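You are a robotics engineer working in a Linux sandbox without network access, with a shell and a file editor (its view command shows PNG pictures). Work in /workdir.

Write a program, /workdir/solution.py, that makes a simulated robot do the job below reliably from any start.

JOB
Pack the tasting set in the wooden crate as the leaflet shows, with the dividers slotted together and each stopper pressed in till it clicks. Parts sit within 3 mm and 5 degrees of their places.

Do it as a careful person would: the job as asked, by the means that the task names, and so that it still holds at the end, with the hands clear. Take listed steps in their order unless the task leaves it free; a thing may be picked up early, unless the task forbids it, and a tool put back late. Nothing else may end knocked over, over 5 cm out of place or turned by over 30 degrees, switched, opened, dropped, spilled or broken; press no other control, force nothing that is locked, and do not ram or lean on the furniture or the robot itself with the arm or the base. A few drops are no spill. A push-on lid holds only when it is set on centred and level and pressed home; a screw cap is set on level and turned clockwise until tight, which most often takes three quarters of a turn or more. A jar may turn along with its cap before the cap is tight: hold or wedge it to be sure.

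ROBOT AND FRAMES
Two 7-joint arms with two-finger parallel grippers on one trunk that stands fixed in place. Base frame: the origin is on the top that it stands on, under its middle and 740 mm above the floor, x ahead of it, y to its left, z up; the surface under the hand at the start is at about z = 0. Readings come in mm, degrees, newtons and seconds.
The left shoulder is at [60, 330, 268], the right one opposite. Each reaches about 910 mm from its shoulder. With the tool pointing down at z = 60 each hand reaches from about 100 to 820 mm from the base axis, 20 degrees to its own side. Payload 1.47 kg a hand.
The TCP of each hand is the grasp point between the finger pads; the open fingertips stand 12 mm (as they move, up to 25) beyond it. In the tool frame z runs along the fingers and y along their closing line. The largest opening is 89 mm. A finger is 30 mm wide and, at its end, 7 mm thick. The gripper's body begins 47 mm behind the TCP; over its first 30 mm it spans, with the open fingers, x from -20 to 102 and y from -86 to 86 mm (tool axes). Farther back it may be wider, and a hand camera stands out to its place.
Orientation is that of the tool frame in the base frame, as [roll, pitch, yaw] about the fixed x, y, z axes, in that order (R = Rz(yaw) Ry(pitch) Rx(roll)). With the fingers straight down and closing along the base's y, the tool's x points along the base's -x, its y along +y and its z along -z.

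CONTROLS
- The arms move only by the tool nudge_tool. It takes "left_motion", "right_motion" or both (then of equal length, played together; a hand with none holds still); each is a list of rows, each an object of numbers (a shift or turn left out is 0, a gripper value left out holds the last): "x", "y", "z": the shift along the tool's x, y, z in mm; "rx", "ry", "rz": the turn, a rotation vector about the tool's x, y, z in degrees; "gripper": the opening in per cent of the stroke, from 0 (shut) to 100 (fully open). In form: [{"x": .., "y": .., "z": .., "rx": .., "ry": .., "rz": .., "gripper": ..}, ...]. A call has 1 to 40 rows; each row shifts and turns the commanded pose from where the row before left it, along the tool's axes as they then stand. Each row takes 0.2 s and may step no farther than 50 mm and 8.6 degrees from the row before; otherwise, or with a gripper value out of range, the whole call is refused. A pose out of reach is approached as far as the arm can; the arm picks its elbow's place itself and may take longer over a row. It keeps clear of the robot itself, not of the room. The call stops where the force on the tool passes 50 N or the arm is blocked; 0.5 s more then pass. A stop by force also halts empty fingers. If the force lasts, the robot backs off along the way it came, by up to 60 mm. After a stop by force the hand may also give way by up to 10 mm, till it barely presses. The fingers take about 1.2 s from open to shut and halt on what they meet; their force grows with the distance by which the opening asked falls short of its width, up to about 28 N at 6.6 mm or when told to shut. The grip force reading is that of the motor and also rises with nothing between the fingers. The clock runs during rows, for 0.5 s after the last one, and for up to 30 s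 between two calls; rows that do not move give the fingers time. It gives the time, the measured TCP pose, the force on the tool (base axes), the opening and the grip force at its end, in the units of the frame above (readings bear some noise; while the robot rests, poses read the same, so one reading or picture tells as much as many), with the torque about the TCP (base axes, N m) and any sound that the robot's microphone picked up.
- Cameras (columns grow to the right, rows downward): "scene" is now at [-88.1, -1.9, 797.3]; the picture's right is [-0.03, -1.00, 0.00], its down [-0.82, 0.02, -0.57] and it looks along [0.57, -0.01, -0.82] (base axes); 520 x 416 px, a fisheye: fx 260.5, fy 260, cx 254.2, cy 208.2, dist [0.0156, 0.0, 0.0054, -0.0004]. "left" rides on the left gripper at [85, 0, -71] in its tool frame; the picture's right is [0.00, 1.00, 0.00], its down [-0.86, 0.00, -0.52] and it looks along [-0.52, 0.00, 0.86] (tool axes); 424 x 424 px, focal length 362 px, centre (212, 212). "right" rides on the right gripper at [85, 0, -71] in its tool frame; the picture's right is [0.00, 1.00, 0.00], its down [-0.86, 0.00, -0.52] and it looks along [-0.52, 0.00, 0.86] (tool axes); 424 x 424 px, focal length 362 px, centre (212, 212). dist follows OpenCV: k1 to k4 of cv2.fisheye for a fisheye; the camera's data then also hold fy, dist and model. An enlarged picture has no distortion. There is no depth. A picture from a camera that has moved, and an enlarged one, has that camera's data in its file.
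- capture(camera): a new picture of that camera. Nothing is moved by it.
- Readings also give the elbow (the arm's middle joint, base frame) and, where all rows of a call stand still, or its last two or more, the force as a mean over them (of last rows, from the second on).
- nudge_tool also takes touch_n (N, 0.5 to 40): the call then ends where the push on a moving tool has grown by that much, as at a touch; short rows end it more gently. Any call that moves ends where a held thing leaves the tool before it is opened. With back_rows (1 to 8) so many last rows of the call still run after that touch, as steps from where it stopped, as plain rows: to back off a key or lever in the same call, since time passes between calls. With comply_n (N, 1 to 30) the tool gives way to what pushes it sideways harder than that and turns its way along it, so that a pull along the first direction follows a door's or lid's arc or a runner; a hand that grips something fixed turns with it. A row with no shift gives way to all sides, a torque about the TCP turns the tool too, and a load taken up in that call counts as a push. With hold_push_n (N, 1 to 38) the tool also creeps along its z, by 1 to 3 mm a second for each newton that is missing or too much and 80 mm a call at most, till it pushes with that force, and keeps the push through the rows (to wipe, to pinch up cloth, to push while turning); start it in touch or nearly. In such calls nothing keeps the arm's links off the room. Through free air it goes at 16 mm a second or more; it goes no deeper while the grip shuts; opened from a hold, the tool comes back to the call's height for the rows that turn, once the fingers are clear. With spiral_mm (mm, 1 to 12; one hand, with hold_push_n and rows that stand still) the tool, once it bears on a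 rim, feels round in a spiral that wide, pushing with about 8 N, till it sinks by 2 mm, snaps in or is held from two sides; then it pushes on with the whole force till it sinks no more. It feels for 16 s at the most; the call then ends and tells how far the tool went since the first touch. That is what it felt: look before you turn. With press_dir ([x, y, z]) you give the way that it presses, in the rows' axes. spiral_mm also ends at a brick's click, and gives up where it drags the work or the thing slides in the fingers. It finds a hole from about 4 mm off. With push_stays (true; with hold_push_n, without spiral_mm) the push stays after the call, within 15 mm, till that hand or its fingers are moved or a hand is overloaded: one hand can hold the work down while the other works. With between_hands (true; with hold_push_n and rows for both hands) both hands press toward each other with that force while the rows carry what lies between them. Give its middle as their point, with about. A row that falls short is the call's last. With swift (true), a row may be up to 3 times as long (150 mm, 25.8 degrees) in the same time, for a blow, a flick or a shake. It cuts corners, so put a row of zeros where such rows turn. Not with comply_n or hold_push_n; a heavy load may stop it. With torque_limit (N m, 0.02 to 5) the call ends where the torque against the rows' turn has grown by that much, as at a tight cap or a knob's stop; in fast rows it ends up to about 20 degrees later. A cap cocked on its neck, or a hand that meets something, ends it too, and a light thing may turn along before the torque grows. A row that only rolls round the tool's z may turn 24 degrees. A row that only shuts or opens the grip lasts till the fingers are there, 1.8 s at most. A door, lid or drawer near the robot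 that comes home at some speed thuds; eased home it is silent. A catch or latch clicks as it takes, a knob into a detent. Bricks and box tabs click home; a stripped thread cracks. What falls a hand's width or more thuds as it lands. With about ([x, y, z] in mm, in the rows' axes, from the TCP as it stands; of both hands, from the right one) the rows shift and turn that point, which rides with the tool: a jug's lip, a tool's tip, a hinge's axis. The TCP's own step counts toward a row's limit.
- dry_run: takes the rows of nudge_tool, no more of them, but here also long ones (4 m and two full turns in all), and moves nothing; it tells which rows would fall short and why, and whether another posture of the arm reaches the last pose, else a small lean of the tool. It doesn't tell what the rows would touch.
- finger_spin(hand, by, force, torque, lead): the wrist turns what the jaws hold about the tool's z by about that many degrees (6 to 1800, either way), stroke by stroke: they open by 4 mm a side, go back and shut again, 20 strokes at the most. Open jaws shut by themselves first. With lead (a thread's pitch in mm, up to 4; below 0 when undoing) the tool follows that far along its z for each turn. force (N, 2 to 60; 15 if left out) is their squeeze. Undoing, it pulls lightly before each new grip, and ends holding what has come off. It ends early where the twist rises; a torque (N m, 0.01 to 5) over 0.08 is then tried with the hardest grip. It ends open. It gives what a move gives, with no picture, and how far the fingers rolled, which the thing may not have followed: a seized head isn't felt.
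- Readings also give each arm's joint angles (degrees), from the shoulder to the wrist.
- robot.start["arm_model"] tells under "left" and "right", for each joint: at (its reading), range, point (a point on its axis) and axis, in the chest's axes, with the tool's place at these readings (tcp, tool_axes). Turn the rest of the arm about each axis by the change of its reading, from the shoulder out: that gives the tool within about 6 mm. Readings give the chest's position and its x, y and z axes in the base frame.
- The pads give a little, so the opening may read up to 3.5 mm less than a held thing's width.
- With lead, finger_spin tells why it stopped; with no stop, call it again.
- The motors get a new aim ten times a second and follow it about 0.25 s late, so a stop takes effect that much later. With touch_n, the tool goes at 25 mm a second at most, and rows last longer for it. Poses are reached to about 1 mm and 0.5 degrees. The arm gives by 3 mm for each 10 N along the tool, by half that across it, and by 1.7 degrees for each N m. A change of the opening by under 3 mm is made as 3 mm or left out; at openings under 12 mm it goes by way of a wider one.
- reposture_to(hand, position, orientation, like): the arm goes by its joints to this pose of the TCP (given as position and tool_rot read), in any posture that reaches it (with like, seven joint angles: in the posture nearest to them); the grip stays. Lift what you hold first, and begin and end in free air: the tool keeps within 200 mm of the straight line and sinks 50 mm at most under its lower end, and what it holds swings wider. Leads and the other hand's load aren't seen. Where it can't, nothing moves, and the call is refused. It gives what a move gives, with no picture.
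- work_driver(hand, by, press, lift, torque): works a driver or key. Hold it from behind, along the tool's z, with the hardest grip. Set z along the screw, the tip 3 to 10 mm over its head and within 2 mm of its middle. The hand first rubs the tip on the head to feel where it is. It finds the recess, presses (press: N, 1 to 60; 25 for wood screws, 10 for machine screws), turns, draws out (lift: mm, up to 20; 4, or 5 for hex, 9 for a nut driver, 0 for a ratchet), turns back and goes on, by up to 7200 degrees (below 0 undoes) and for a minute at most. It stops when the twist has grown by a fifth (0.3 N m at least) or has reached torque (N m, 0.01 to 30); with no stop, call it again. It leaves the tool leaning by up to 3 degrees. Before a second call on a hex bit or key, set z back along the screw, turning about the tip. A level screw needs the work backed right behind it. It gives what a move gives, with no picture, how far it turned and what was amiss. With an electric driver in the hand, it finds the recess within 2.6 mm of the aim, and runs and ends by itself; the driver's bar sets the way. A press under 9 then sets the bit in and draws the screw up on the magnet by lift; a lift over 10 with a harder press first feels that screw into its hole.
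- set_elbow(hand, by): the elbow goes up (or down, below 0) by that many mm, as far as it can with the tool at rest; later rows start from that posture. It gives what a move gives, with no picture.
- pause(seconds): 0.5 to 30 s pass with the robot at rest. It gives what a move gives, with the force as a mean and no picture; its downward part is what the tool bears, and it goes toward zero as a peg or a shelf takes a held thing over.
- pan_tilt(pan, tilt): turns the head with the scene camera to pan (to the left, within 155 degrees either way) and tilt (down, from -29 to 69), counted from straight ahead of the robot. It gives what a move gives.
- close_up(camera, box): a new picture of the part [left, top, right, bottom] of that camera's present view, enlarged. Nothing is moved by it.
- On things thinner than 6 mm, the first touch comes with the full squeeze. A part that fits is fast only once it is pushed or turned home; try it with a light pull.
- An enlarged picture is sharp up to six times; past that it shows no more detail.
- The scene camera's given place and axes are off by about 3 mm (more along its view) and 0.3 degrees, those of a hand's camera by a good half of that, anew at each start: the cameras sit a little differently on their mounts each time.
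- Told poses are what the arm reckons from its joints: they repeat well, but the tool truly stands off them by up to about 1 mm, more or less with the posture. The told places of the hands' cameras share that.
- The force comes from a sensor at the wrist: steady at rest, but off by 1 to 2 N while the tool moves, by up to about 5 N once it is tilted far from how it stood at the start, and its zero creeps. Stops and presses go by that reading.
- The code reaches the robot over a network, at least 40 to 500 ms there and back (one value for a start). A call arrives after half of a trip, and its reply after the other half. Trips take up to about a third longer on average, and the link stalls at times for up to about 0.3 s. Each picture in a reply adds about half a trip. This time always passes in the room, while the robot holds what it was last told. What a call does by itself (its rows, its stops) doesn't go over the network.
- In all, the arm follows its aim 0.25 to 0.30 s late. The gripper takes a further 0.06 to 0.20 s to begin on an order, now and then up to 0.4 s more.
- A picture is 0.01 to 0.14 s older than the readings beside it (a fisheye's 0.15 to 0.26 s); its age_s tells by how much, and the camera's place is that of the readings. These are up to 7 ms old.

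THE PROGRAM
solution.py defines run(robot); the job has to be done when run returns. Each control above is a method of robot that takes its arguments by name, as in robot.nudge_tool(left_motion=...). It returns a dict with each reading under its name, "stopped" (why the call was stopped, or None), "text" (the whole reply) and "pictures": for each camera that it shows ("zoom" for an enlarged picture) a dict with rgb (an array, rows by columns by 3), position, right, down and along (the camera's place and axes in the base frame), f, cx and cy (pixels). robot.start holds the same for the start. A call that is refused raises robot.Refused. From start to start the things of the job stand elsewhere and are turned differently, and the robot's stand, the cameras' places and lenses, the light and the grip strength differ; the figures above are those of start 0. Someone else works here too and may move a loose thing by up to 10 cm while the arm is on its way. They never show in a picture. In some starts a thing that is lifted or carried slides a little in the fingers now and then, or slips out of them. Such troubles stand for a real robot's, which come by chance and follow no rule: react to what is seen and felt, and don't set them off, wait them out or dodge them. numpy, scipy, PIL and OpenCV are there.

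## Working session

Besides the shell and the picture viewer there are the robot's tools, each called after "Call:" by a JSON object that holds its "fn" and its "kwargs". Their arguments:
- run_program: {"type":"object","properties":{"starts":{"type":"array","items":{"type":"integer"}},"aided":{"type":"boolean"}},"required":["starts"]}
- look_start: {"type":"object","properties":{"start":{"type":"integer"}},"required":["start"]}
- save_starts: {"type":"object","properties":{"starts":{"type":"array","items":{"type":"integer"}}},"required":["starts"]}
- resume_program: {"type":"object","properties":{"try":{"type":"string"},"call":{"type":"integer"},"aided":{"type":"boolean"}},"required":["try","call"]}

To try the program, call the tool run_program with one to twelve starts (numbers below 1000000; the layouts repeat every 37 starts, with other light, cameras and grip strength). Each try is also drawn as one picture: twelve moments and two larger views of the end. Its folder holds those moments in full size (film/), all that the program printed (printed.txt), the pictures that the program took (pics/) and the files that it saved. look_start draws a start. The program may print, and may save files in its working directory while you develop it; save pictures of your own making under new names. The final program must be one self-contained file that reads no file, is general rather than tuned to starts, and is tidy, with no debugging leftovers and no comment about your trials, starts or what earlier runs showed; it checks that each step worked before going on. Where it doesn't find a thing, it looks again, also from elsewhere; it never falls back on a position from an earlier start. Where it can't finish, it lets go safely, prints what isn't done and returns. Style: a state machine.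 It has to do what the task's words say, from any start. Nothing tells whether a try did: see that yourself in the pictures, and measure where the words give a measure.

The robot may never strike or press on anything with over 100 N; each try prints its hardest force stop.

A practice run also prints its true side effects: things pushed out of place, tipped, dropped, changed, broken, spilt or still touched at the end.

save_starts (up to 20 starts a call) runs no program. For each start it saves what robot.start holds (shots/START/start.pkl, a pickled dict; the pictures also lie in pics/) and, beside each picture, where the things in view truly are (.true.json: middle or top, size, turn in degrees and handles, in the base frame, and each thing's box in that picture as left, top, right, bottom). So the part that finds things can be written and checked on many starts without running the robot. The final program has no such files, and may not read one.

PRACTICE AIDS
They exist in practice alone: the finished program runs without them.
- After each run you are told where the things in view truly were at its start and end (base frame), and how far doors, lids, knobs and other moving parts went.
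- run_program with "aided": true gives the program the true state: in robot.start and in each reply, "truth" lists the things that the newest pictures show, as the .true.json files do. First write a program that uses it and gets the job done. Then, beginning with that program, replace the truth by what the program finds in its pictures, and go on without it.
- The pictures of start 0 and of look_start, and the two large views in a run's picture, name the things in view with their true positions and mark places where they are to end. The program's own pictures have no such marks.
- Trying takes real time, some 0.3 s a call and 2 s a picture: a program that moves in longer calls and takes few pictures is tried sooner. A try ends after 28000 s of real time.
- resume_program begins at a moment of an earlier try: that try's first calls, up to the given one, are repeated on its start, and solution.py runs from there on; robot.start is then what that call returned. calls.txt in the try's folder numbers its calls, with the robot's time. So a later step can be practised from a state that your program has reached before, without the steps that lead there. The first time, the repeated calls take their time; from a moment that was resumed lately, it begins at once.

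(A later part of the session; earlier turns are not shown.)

View /workdir/tmp/m.png

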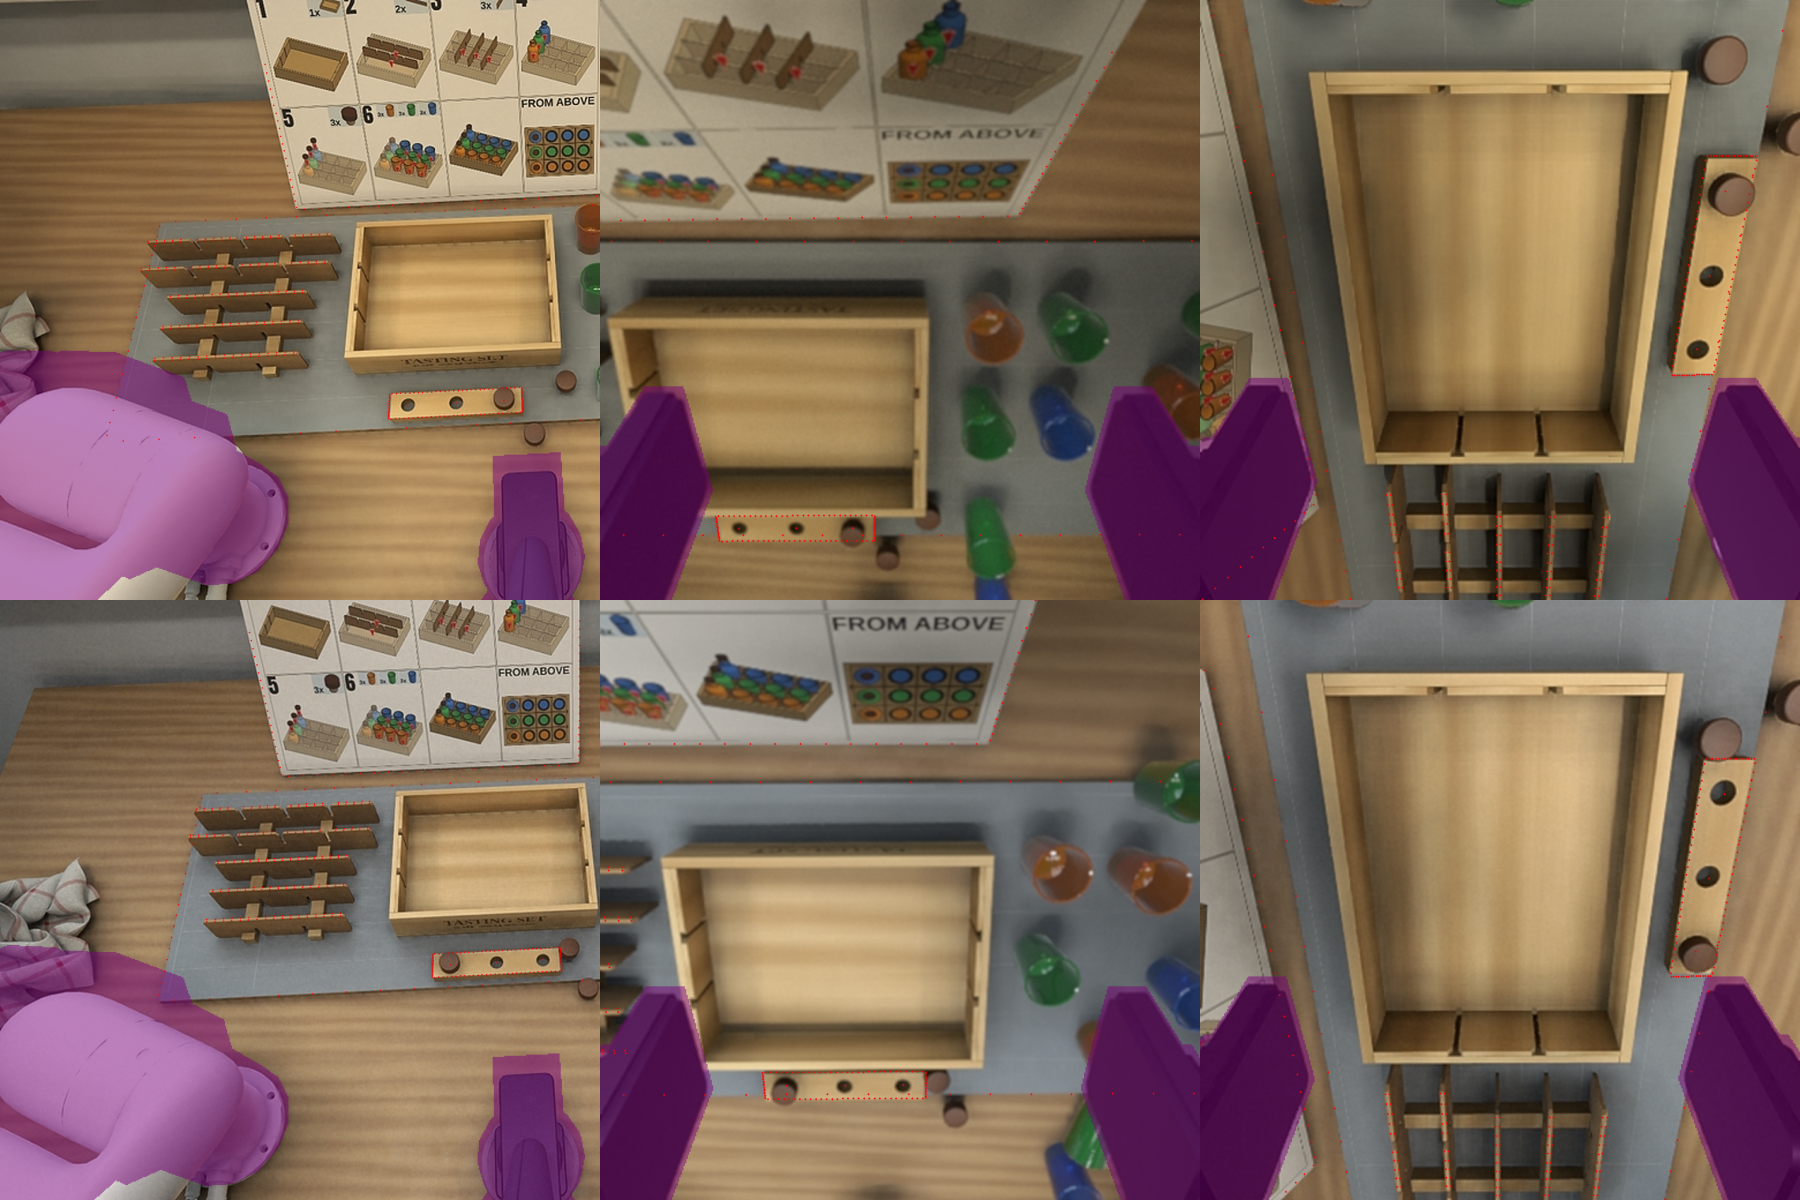

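```bash
cd /workdir && wc -l src/*.py && cat src/a_geometry.py src/b_view.py
```

```text
  124 src/a_geometry.py
  153 src/b_view.py
  155 src/c_robot.py
  136 src/d_fixtures.py
  287 src/e_solids.py
   72 src/f_dividers.py
  927 total
"""Packs the tasting set in the wooden crate, as the leaflet shows.

The program is a state machine (class Job, at the end). Things are found by fitting their
known shapes to the pictures, every grasp is planned against a model of the table, and each
step is checked by sight and by feel before the next one begins.
Lengths are in mm, in the robot's base frame; angles are in radians unless said otherwise.
"""
import math
from dataclasses import dataclass, field, replace

import cv2
import numpy as np
from scipy.spatial.transform import Rotation

# ---------------------------------------------------------------- geometry

X, Y, Z = np.eye(3)
rad = math.radians


def unit(v):
    return v / np.maximum(np.linalg.norm(v, axis=-1, keepdims=True), 1e-9)


def dot(a, b):
    return (a * b).sum(-1)


def dist(a, b=0.0):
    return float(np.linalg.norm(np.subtract(a, b)))


def wrap(angle):
    return (angle + math.pi) % (2 * math.pi) - math.pi


def turn(rotvec):
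    """Rotation matrices of rotation vectors (..., 3)."""
    v = np.asarray(rotvec, float)
    return Rotation.from_rotvec(v.reshape(-1, 3)).as_matrix().reshape(v.shape[:-1] + (3, 3))


def rotvec(matrix):
    m = np.asarray(matrix)
    return Rotation.from_matrix(m.reshape(-1, 3, 3)).as_rotvec().reshape(m.shape[:-1])


def about_z(angle):
    return turn(np.multiply.outer(angle, Z))


def heading(angle):
    return np.stack([np.cos(angle), np.sin(angle), np.zeros_like(angle)], -1)


def between(a, b):
    """The least rotation that takes direction a to direction b."""
    axis = np.cross(a, b)
    return turn(unit(axis) * math.atan2(dist(axis), a @ b))


@dataclass
class Pose:
    p: np.ndarray
    R: np.ndarray

    def __matmul__(self, other):
        return Pose(self.p + self.R @ other.p, self.R @ other.R)

    def inverse(self):
        return Pose(-self.R.T @ self.p, self.R.T)

    def out(self, points):
        """Points of this frame, in the frame around it."""
        return np.asarray(points, float) @ self.R.T + self.p

    def into(self, points):
        return (np.asarray(points, float) - self.p) @ self.R

    def shifted(self, shift):
        return Pose(self.p + shift, self.R)

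    def at_height(self, z):
        return self.shifted((z - self.p[2]) * Z)

    def towards(self, other, part):
        return Pose(self.p + part * (other.p - self.p), self.R @ turn(part * rotvec(self.R.T @ other.R)))

    def angle_to(self, other):
        return dist(rotvec(self.R.T @ other.R))

    @property
    def yaw(self):
        return math.atan2(self.R[1, 0], self.R[0, 0])


def flat_pose(x, y, z, yaw):
    return Pose(np.array([x, y, z], float), about_z(yaw))


def box_distance(points, half):
    """How far points lie outside a box around the origin; inside it, below zero."""
    outside = np.abs(points) - half
    return np.linalg.norm(outside.clip(0), axis=-1) + outside.max(-1).clip(None, 0)


def maximise(score, start, spread, rounds=8, size=80):
    """Cross-entropy search; score takes a batch of parameter rows. Gives the best row and its score."""
    rng = np.random.default_rng(0)
    best, mean = np.array(start, float), np.array(start, float)
    spread = np.array(spread, float)
    cover, top = np.eye(len(spread)), -np.inf
    for _ in range(rounds):
        steps = rng.standard_normal((size, len(spread))) @ np.linalg.cholesky(cover).T
        rows = np.vstack([best, mean, mean + steps * spread])
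        values = score(rows)
        order = np.argsort(-values)
        best, top = rows[order[0]], values[order[0]]
        elite = rows[order[:max(8, size // 6)]]
        steps = (elite - mean) / np.maximum(spread, 1e-9)
        cover = 0.25 * cover + 0.75 * steps.T @ steps / len(elite) + 1e-9 * np.eye(len(spread))
        mean = elite.mean(0)
    return best, float(top)


# ---------------------------------------------------------------- pictures

WOOD_HUE = np.array([0.22, -0.38])      # log(R/G) and log(B/G) of the table top in white light
COLOURS = ("orange", "green", "blue")   # the crate's rows, from the front
TINTS = {"orange": (-0.15, 1.0, 0.0), "green": (-0.15, -0.9, -0.3), "blue": (-0.15, -0.5, 0.7), "brown": (-0.5, 0.6, 0.3)}


def ramp(value, low, high):
    return np.clip((value - low) / (high - low), 0, 1)


def log_colour(rgb, blur):
    """Channels: brightness, log(R/G), log(B/G)."""
    L = np.log(cv2.GaussianBlur(rgb.astype(np.float32), (0, 0), blur) + 6)
    return np.dstack([L.mean(2), L[..., 0] - L[..., 1], L[..., 2] - L[..., 1]])


def colour_cast(rgb):
    """How far the table's colour in a picture is from its colour in white light."""
    hue = log_colour(rgb, 2.0)[..., 1:].reshape(-1, 2)
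    centre = WOOD_HUE
    for reach in (0.22, 0.15, 0.1, 0.1):
        near = np.linalg.norm(hue - centre, axis=1) < reach
        if near.sum() > 500:
            centre = np.median(hue[near], axis=0)
    return centre - WOOD_HUE


class View:
    """A picture with its camera; maps of it are worked out when they are first needed."""

    def __init__(self, picture, cast=(0.0, 0.0), mount=None):
        self.rgb, self.cast, self.maps = picture["rgb"], np.float32(cast), {}
        self.pose = Pose(np.array(picture["position"], float),
                         np.column_stack([picture["right"], picture["down"], picture["along"]]))
        if mount is not None:
            self.pose = self.pose @ mount
        self.f, self.centre = picture["f"], np.array([picture["cx"], picture["cy"]], float)
        self.fisheye = picture["dist"] if picture.get("model") == "fisheye" else None
        self.free = np.ones(self.rgb.shape[:2], np.float32)    # 0 where the robot hides the view

    def project(self, points):
        q = self.pose.into(points)
        if self.fisheye is None:
            return self.centre + self.f * q[..., :2] / np.maximum(q[..., 2:], 1.0)
        r = np.linalg.norm(q[..., :2], axis=-1, keepdims=True)
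        angle = np.arctan2(r, q[..., 2:])
        angle = angle * (1 + sum(k * angle ** (2 * i + 2) for i, k in enumerate(self.fisheye)))
        return self.centre + self.f * angle * q[..., :2] / np.maximum(r, 1e-9)

    def on_level(self, pixels, z):
        """Where the rays of these pixels meet the height z."""
        q = (np.asarray(pixels, float) - self.centre) / self.f
        ray = np.concatenate([q, np.ones_like(q[..., :1])], -1) @ self.pose.R.T
        return self.pose.p + ray * (z - self.pose.p[2]) / np.minimum(ray[..., 2:], -1e-3)

    def pixel_size(self, point):
        return max(self.pose.into(point)[2], 1.0) / self.f

    @staticmethod
    def read(image, pixels, border=cv2.BORDER_CONSTANT):
        """The image's values at pixels (..., 2), interpolated."""
        flat = np.float32(pixels).reshape(-1, 2) - 0.5
        padded = np.pad(flat, ((0, -len(flat) % 1024), (0, 0))).reshape(-1, 1024, 2)
        values = cv2.remap(image, padded, None, cv2.INTER_LINEAR, borderMode=border)
        return values.reshape((-1,) + image.shape[2:])[:len(flat)].reshape(pixels.shape[:-1] + image.shape[2:])

    def at(self, image, points):
        return self.read(image, self.project(points))

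    def cached(self, key, make):
        if key not in self.maps:
            self.maps[key] = make()
        return self.maps[key]

    def colour(self, blur=0.8):
        return self.cached(("colour", blur), lambda: log_colour(self.rgb, blur) - np.float32([0, *self.cast]))

    def mask(self, name):
        """How much each pixel (0 to 1) looks like that material."""
        def make():
            light, red, blue = cv2.split(self.colour())
            if name == "blue":
                return ramp(blue - 0.6 * red, 0.17, 0.37) * ramp(blue, 0.1, 0.2) * ramp(light, 3.0, 3.3)
            if name == "green":
                return ramp(np.minimum(-red - 0.6 * blue - 0.1, -2 * red + 0.05), 0.08, 0.3) * ramp(-blue, -0.05, 0.1)
            if name == "orange":
                return ramp(np.maximum(red + blue, red - 0.48), -0.08, 0.0) * ramp(red, 0.1, 0.2) * ramp(-blue, 0.05, 0.15)
            if name == "brown":
                around = cv2.resize(cv2.medianBlur(np.uint8(40 * light[::4, ::4]), 25), light.shape[::-1]) / np.float32(40)
                return (ramp(red + blue + 0.3 * np.clip(around - light - 0.2, 0, 0.7), -0.06, 0.01)
                        * ramp(red, 0.06, 0.13) * ramp(-red, -0.6, -0.5) * ramp(-blue, -0.05, 0.03))
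            if name == "cork":
                speckle = cv2.GaussianBlur(np.abs(self.colour(0.5)[..., 0] - self.colour(1.6)[..., 0]), (0, 0), 1.5)
                return ramp(speckle - np.median(speckle), 0.005, 0.06)
            if name == "yellow":
                return ramp(-blue, 0.6, 0.75) * ramp(-red, -0.36, -0.28) * ramp(red, -0.02, 0.06)
            return ramp(blue - red, -0.45, -0.28)    # grey
        return self.cached(name, make)

    def tint(self, name, blur):
        """A map that rises wherever that colour lies over any background."""
        return self.cached((name, blur), lambda: self.colour(blur) @ np.float32(TINTS[name]))

    def sees(self, points):
        return self.at(self.free, points)

    def hide(self, points):
        """Mark the convex hull of these points as hidden."""
        points = points[self.pose.into(points)[:, 2] > 15]
        if len(points) > 2:
            corners = np.clip(self.project(points), -3000, 3000).astype(np.int32)
            cv2.fillConvexPoly(self.free, cv2.convexHull(corners), 0.0)

    def steps(self, image, points, normals, reach):
        """The image's step, from outside to inside, across edges at points with outward normals."""
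        here = self.project(points)
        across = reach * unit(self.project(points + 0.5 * normals) - here)
        step = (self.read(image, here - across, cv2.BORDER_REPLICATE)
                - self.read(image, here + across, cv2.BORDER_REPLICATE))
        seen = self.read(self.free, here)
        return step * (seen[..., None] if image.ndim == 3 else seen)


def line(a, b, normal, spacing):
    """Rows of a point and its outward normal along an edge from a to b."""
    a, b = np.array(a, float), np.array(b, float)
    count = max(2, round(dist(a, b) / spacing))
    points = a + np.outer((np.arange(count) + 0.5) / count, b - a)
    return np.hstack([points, np.tile(np.array(normal, float), (count, 1))])


def mirrored(edges, axis):
    flip = np.ones(6)
    flip[[axis, axis + 3]] = -1
    return np.vstack([edges, edges * flip])


def placed(edges, p, R):
    """Edge points and normals for a batch of poses."""
    return edges[:, :3] @ R.swapaxes(-1, -2) + p[..., None, :], edges[:, 3:] @ R.swapaxes(-1, -2)


def soft(step, scale):
    """A step, levelled off so that a few strong edges don't outweigh the rest."""
    return step / (np.abs(step) + scale)


def strength(step, scale=0.25):
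    """The levelled size of a colour step."""
    return soft(np.sqrt(step[..., 0] ** 2 + 4 * (step[..., 1] ** 2 + step[..., 2] ** 2)), scale)
```

```bash
cd /workdir && cat src/c_robot.py src/d_fixtures.py
```

```text
# ---------------------------------------------------------------- the robot's own shape

SIDE = {"left": -1, "right": 1}
JOINT_LOW = np.radians([-175, -116, -175, -3, -175, -95, -175])
JOINT_HIGH = np.radians([175, 118, 175, 181, 175, 178, 175])
STROKE = 88.8
CAMERA_AT = np.array([85.3, 0.0, -70.6])     # in the tool frame
CAMERA_DIP = rad(58.84)                      # below level, with the tool pointing down
FINGERS_DOWN = np.diag([-1.0, 1.0, -1.0])


def tool_down(yaw, lean=0.0):
    return about_z(yaw) @ turn(lean * Y) @ FINGERS_DOWN


def shoulder(hand):
    return np.array([60.0, -330.0 * SIDE[hand], 268.0])


def forward(hand, q):
    """TCP, tool axes, joint places and joint axes for joint angles (..., 7)."""
    links = [shoulder(hand), (0, 0, 0), (0, 0, 293), (52.5, 0, 0), (-77.5, 0, 342.5), (0, 0, 0), (-76, 0, 97)]
    R = np.broadcast_to(np.eye(3), q.shape[:-1] + (3, 3))
    p, places, axes = 0.0, [], []
    for i, link in enumerate(links):
        axis = Y if i % 2 else SIDE[hand] * Z
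        p = p + R @ np.array(link, float)
        places.append(p)
        axes.append(R @ axis)
        R = R @ turn(q[..., i, None] * axis)
    return p + 149.8 * R[..., 2], R * [-1, -1, 1], np.stack(places, -2), np.stack(axes, -2)


def joint_margin(q):
    return np.minimum(q - JOINT_LOW, JOINT_HIGH - q).min(-1)


def follow(hand, q, p, R, steps=8):
    """The joints that a straight move to (p, R) ends in, kept off their limits, and how far it falls short."""
    p0, R0, _, _ = forward(hand, q)
    swing = rotvec(R @ R0.swapaxes(-1, -2))
    for part in [*np.linspace(0, 1, steps + 1)[1:], 1, 1, 1]:
        tcp, tool, places, axes = forward(hand, q)
        error = np.concatenate([p0 + part * (p - p0) - tcp,
                                300 * rotvec(turn(part * swing) @ R0 @ tool.swapaxes(-1, -2))], -1)
        J = np.concatenate([np.cross(axes, tcp[..., None, :] - places), 300 * axes], -1)
        solver = J @ np.linalg.inv(J.swapaxes(-1, -2) @ J + 60 * np.eye(6))
        relief = np.clip(q, JOINT_LOW + rad(18), JOINT_HIGH - rad(18)) - q
        step = relief + (solver @ (error - (relief[..., None, :] @ J)[..., 0, :])[..., None])[..., 0]
        step *= np.minimum(1, 0.5 / np.abs(step).max(-1, keepdims=True).clip(1e-9))
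        q = np.clip(q + step, JOINT_LOW + rad(2), JOINT_HIGH - rad(2))
    return q, np.linalg.norm(error, axis=-1)


def posture(hand, p, R):
    """A natural, elbow-up posture for tool poses, and how far it falls short."""
    reach = p - 200 * R[..., 2] - shoulder(hand)
    azimuth = np.arctan2(reach[..., 1], reach[..., 0])
    yaw = np.arctan2(-R[..., 1, 0] - R[..., 0, 1], R[..., 1, 1] - R[..., 0, 0])
    roll = wrap(azimuth - yaw - math.pi).clip(-rad(165), rad(165))
    q = np.broadcast_to(np.radians([0, -25, 0, 125, 0, 80, 0]), azimuth.shape + (7,)).copy()
    q[..., 0], q[..., 6] = SIDE[hand] * azimuth, SIDE[hand] * roll
    return follow(hand, q, p, R, 10)


def tip_reach(gap):
    """How far the fingertips stand beyond the TCP."""
    return math.sqrt(55 ** 2 - (35.5 - (STROKE - gap) / 2) ** 2) - 30.3


def box_points(xs, ys, zs, spacing):
    """Points on the faces of a box."""
    ticks = [np.linspace(a, b, max(2, math.ceil(abs(b - a) / spacing) + 1)) for a, b in (xs, ys, zs)]
    grid = np.stack(np.meshgrid(*ticks, indexing="ij"), -1)
    face = np.ones(grid.shape[:3], bool)
    face[1:-1, 1:-1, 1:-1] = False
    return grid[face]


def balls(points, radius=0.0):
    return np.column_stack([points, np.broadcast_to(radius, len(points))])


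def finger_parts(gap):
    """The convex parts of one finger, each as balls (x, y, z, radius) in the tool frame."""
    y, tip = gap / 2, tip_reach(gap)
    elbow = [np.interp(gap, [0, 44, STROKE], v) for v in ([46, 64, 79], [-45, -53, -70])]
    link = [(x, *yz) for yz in np.linspace((y + 11, tip - 46), elbow, 7) for x in (-4, 4)]
    return [balls(box_points((-15.5, 15.5), (y, y + 7), (tip - 43, tip), 8)),
            balls(box_points((-9, 9), (y + 7, y + 13.5), (tip - 43, tip - 10), 9)),
            balls(link, 7.5)]


def hand_balls(gap):
    finger = np.vstack(finger_parts(gap))
    body = [(x * w, y, z, 10) for z, w in ((-57, 13), (-80, 17), (-105, 21), (-135, 24))
            for x in (-1, 1) for y in (-41, -20, 0, 20, 41)]
    back = [(-41, y, z, 11) for y in (-9, 9) for z in (-93, -112)]
    camera = [(96, 0, -84, 20), (75, 0, -101, 8), (55, 0, -114, 8)]
    wrist = [(0, 0, z, 44) for z in (-170, -205, -245)] + [(0, y, -172, 13) for y in (-48, 48)]
    return np.vstack([finger, finger * [1, -1, 1, 1], body, back, camera, wrist])


def arm_balls(hand, q):
    """Balls along the forearm and wrist for postures (..., 7)."""
    places = forward(hand, q)[2]
    elbow, wrist, flange = places[..., 3, :], places[..., 4, :], places[..., 6, :]
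    centres = np.stack([elbow + t * (wrist - elbow) for t in (0, 0.3, 0.55, 0.8, 1)] + [(wrist + flange) / 2], -2)
    return centres, np.array([85, 80, 75, 70, 65, 50.0])


def hide_robot(view, joints, tools, gaps, own=None):
    """Mark what the arms, the fingers and the head's mast hide in a view."""
    around = unit(box_points((-1, 1), (-1, 1), (-1, 1), 1))

    def capsule(a, b, radius):
        for t in np.linspace(0, 1, 5)[:-1]:
            view.hide(np.vstack([a + (b - a) * s + radius * around for s in (t, t + 0.25)]))
    view.hide(box_points((-100, 82), (-32, 32), (85, 125), 200))
    view.hide(np.vstack([53 * heading(np.linspace(0, 6.3, 16)) + z * Z for z in (0, 60)]))
    capsule(np.array([-20.0, 0, 110]), np.array([-90.0, 0, 520]), 22)
    for hand in SIDE:
        places, axes = forward(hand, joints[hand])[2:]
        foot = shoulder(hand) * [1, 1, 0]
        view.hide(np.vstack([foot + r * heading(np.linspace(0, 6.3, 16)) + z * Z for r, z in ((66, 0), (56, 230))]))
        capsule(places[1] - 55 * axes[1], places[1] + 55 * axes[1], 68)
        capsule(places[1], places[3], 85)
        for part in finger_parts(gaps[hand]):
            for flip in (1, -1):
                hull = (part[:, None, :3] + (part[:, None, 3:] + 0.4) * around).reshape(-1, 3)
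                view.hide(tools[hand].out(hull * [1, flip, 1]))
        if hand != own:
            capsule(places[3], places[4], 80)
            capsule(places[4], tools[hand].out([0, 0, -95]), 62)
            capsule(tools[hand].out([30, 0, -125]), tools[hand].out([96, 0, -84]), 20)


def calibrate_mount(views):
    """The shift of a hand's camera, found from the outline of its open fingers. Views are in the tool frame."""
    y = STROKE / 2
    edges = mirrored(np.vstack([line((11, y + 0.7, 12), (-10, y + 0.7, 12), (0, -0.7, 0.7), 1.2),
                                line((-15, y + 0.2, 6), (-15, y + 0.25, -15), (-0.7, -0.7, 0), 1.2),
                                line((16, y + 6.7, 9), (16, y + 6.7, 2), Y, 0.6),
                                line((14.2, y + 3, 11.5), (14.2, y + 6, 11.5), Z, 0.2)]), 1)

    def score(shifts, blur):
        points, total = edges[:, :3] - shifts[:, None], 0
        for view in views:
            step = view.steps(view.colour(blur), points, edges[:, 3:], 1.3 * blur + 0.3)
            total = total + (strength(step, 0.4) - 0.5 * soft(step[..., 0], 0.4)).mean(1)
        return total / len(views)
    shift, _ = maximise(lambda s: score(s, 2.5), [0, 0, 0], [1.8] * 3, 7, 200)
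    return maximise(lambda s: score(s, 0.8), shift, [0.4] * 3)


# ---------------------------------------------------------------- crate, mat, leaflet and stand

MAT_HALF, MAT_TOP = np.array([400.0, 150.0]), 9.0
CRATE_HALF, CRATE_INSIDE = np.array([122.5, 92.0]), np.array([112.5, 84.0])
CRATE_HEIGHT, CRATE_FLOOR, PITCH = 52.0, 6.0, 57.0
RIM, FLOOR = MAT_TOP + CRATE_HEIGHT, MAT_TOP + CRATE_FLOOR
STAND_HALF, STAND_HEIGHT, STAND_PITCH = np.array([76.0, 15.0]), 15.0, 55.0
LEAFLET_HALF_WIDTH, LEAFLET_LENGTH, LEAFLET_SLOPE = 210.0, 297.0, rad(59)
LEAFLET_UP = np.array([0, math.cos(LEAFLET_SLOPE), math.sin(LEAFLET_SLOPE)])


def rectangle(half, z, spacing, outward=1):
    """Its edges; the short sides are sampled more densely, so that they count about as much as the long ones."""
    a, b = half
    return np.vstack([mirrored(line((-a, b, z), (a, b, z), outward * Y, spacing), 1),
                      mirrored(line((a, -b, z), (a, b, z), outward * X, spacing * max(b / a, 0.35)), 0)])


def flat_poses(rows, z):
    """Places and turns for rows of x, y and yaw."""
    return np.column_stack([rows[:, :2], np.full(len(rows), z)]), about_z(rows[:, 2])


def grid_search(score, xs, ys, yaws):
    rows = np.stack(np.meshgrid(xs, ys, yaws), -1).reshape(-1, 3)
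    values = np.concatenate([score(part) for part in np.array_split(rows, len(rows) // 4000 + 1)])
    return rows[values.argmax()]


def reach_for(view, point, mm):
    """A blur and an edge reach, in pixels, for detail of about this size."""
    blur = min((0.8, 1.6, 3.2, 6.4), key=lambda b: abs(math.log(b * 1.5 * view.pixel_size(point) / mm)))
    return blur, 1.5 * blur


def grey_steps(views, edges, p, R, mm):
    """How much greyer than their surround these outlines are."""
    points, normals = placed(edges, p, R)
    total = 0
    for view in views:
        blur, reach = reach_for(view, p[0], mm)
        image = view.cached(("grey", blur), lambda: cv2.GaussianBlur(view.mask("grey"), (0, 0), blur))
        total = total + view.steps(image, points, normals, reach).mean(1)
    return total / len(views)


def bright_steps(views, edges, p, R, mm):
    """How clearly these edges show as those of a bright, flat top."""
    points, normals = placed(edges, p, R)
    total = 0
    for view in views:
        blur, reach = reach_for(view, p[0], mm)
        step = view.steps(view.colour(blur), points, normals, reach)
        total = total + (0.5 * strength(step) + 0.5 * soft(step[..., 0], 0.25)).mean(1)
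    return total / len(views)


def fit_flat(score, start, z, sizes, arm):
    """Fit x, y and yaw from coarse to fine; arm is the thing's half length."""
    for mm in sizes:
        start, value = maximise(lambda rows: score(*flat_poses(rows, z), mm), start, [mm, mm, mm / arm], 6, 60)
    return flat_pose(start[0], start[1], z, start[2]), value


def as_row(pose):
    return [pose.p[0], pose.p[1], pose.yaw]


MAT_EDGES = rectangle(MAT_HALF, MAT_TOP, 40)
CRATE_EDGES = np.vstack([rectangle(CRATE_HALF, CRATE_HEIGHT, 6), rectangle(CRATE_INSIDE, CRATE_HEIGHT, 6, -1)])
STAND_EDGES = rectangle(STAND_HALF, STAND_HEIGHT, 5)
LEAFLET_EDGES = np.vstack([line((-LEAFLET_HALF_WIDTH, 0, 3), (LEAFLET_HALF_WIDTH, 0, 3), -LEAFLET_UP, 20),
                           mirrored(line(LEAFLET_HALF_WIDTH * X, LEAFLET_HALF_WIDTH * X + 200 * LEAFLET_UP, X, 10), 0)])


def fit_crate(views, guess, sizes=(2.5, 0.8)):
    return fit_flat(lambda p, R, mm: bright_steps(views, CRATE_EDGES, p, R, mm), as_row(guess), MAT_TOP, sizes, 100)


def find_crate(views):
    """The crate's frame: x runs along its rows to the leaflet's right, y to the back row."""
    row = grid_search(lambda rows: bright_steps(views, CRATE_EDGES[::5], *flat_poses(rows, MAT_TOP), 6),
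                      np.arange(200, 520, 8), np.arange(-220, 300, 8), np.radians(np.arange(-160, 20, 6)))
    return fit_crate(views, flat_pose(row[0], row[1], MAT_TOP, row[2]), (4, 1.5))


def find_mat(views):
    row = grid_search(lambda rows: grey_steps(views, MAT_EDGES, *flat_poses(rows, 0), 10),
                      np.arange(200, 520, 10), np.arange(-220, 300, 10), np.radians(np.arange(-102, -77, 2)))
    return fit_mat(views, flat_pose(row[0], row[1], 0, row[2]))


def fit_mat(views, guess):
    return fit_flat(lambda p, R, mm: grey_steps(views, MAT_EDGES, p, R, mm), as_row(guess), 0, (5, 2), 300)


def find_leaflet(views, mat):
    """The frame at the middle of the leaning leaflet's lower edge, behind the mat."""
    def score(p, R, mm):
        return grey_steps(views, LEAFLET_EDGES, p, R, mm) + 0.5 * bright_steps(views, LEAFLET_EDGES, p, R, mm)
    x, y, _ = mat.out([0, MAT_HALF[1], 0])
    row = grid_search(lambda rows: score(*flat_poses(rows, 0), 6), x + np.arange(-10, 80, 6),
                      y + np.arange(-100, 100, 6), mat.yaw + np.radians(np.arange(-12, 13, 2)))
    return fit_flat(score, row, 0, (4, 1.5), 200)


def find_stand(views, mat):
    """The wooden block with holes for the stoppers, near the mat's front edge."""
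    def score(p, R, mm):
        return bright_steps(views, STAND_EDGES, p, R, mm) - 0.5 * grey_steps(views, STAND_EDGES, p, R, mm)
    x, y, _ = mat.out([0, -MAT_HALF[1], 0])
    row = grid_search(lambda rows: score(*flat_poses(rows, MAT_TOP), 4), x + np.arange(10, 46, 4),
                      y + np.arange(-120, 120, 4), mat.yaw + np.radians([-4, 0, 4]))
    return fit_flat(score, row, MAT_TOP, (3, 1), 70)


def stand_holes(stand):
    return stand.out([(x, 0, STAND_HEIGHT) for x in (-STAND_PITCH, 0, STAND_PITCH)])


def register(views, crate, mat):
    """The correction of the scene camera's pose that makes it agree with the hand cameras."""
    eye = views[0].pose
    sigma = np.array([3, 3, 4, rad(0.3), rad(0.3), rad(0.3)])

    def score(rows, mm):
        R = eye.R @ turn(-rows[:, 3:]) @ eye.R.T
        moved = [((R @ (pose.p - eye.out(rows[:, :3]))[..., None])[..., 0] + eye.p, R @ pose.R)
                 for pose in (crate, mat)]
        return (bright_steps(views, CRATE_EDGES, *moved[0], mm) + grey_steps(views, MAT_EDGES, *moved[1], mm)
                - 0.002 * ((rows / sigma) ** 2).sum(1))
    row, _ = maximise(lambda rows: score(rows, 4), np.zeros(6), sigma, 8, 150)
    row, _ = maximise(lambda rows: score(rows, 1.5), row, 0.4 * sigma, 10, 150)
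    return Pose(row[:3], turn(row[3:]))
```

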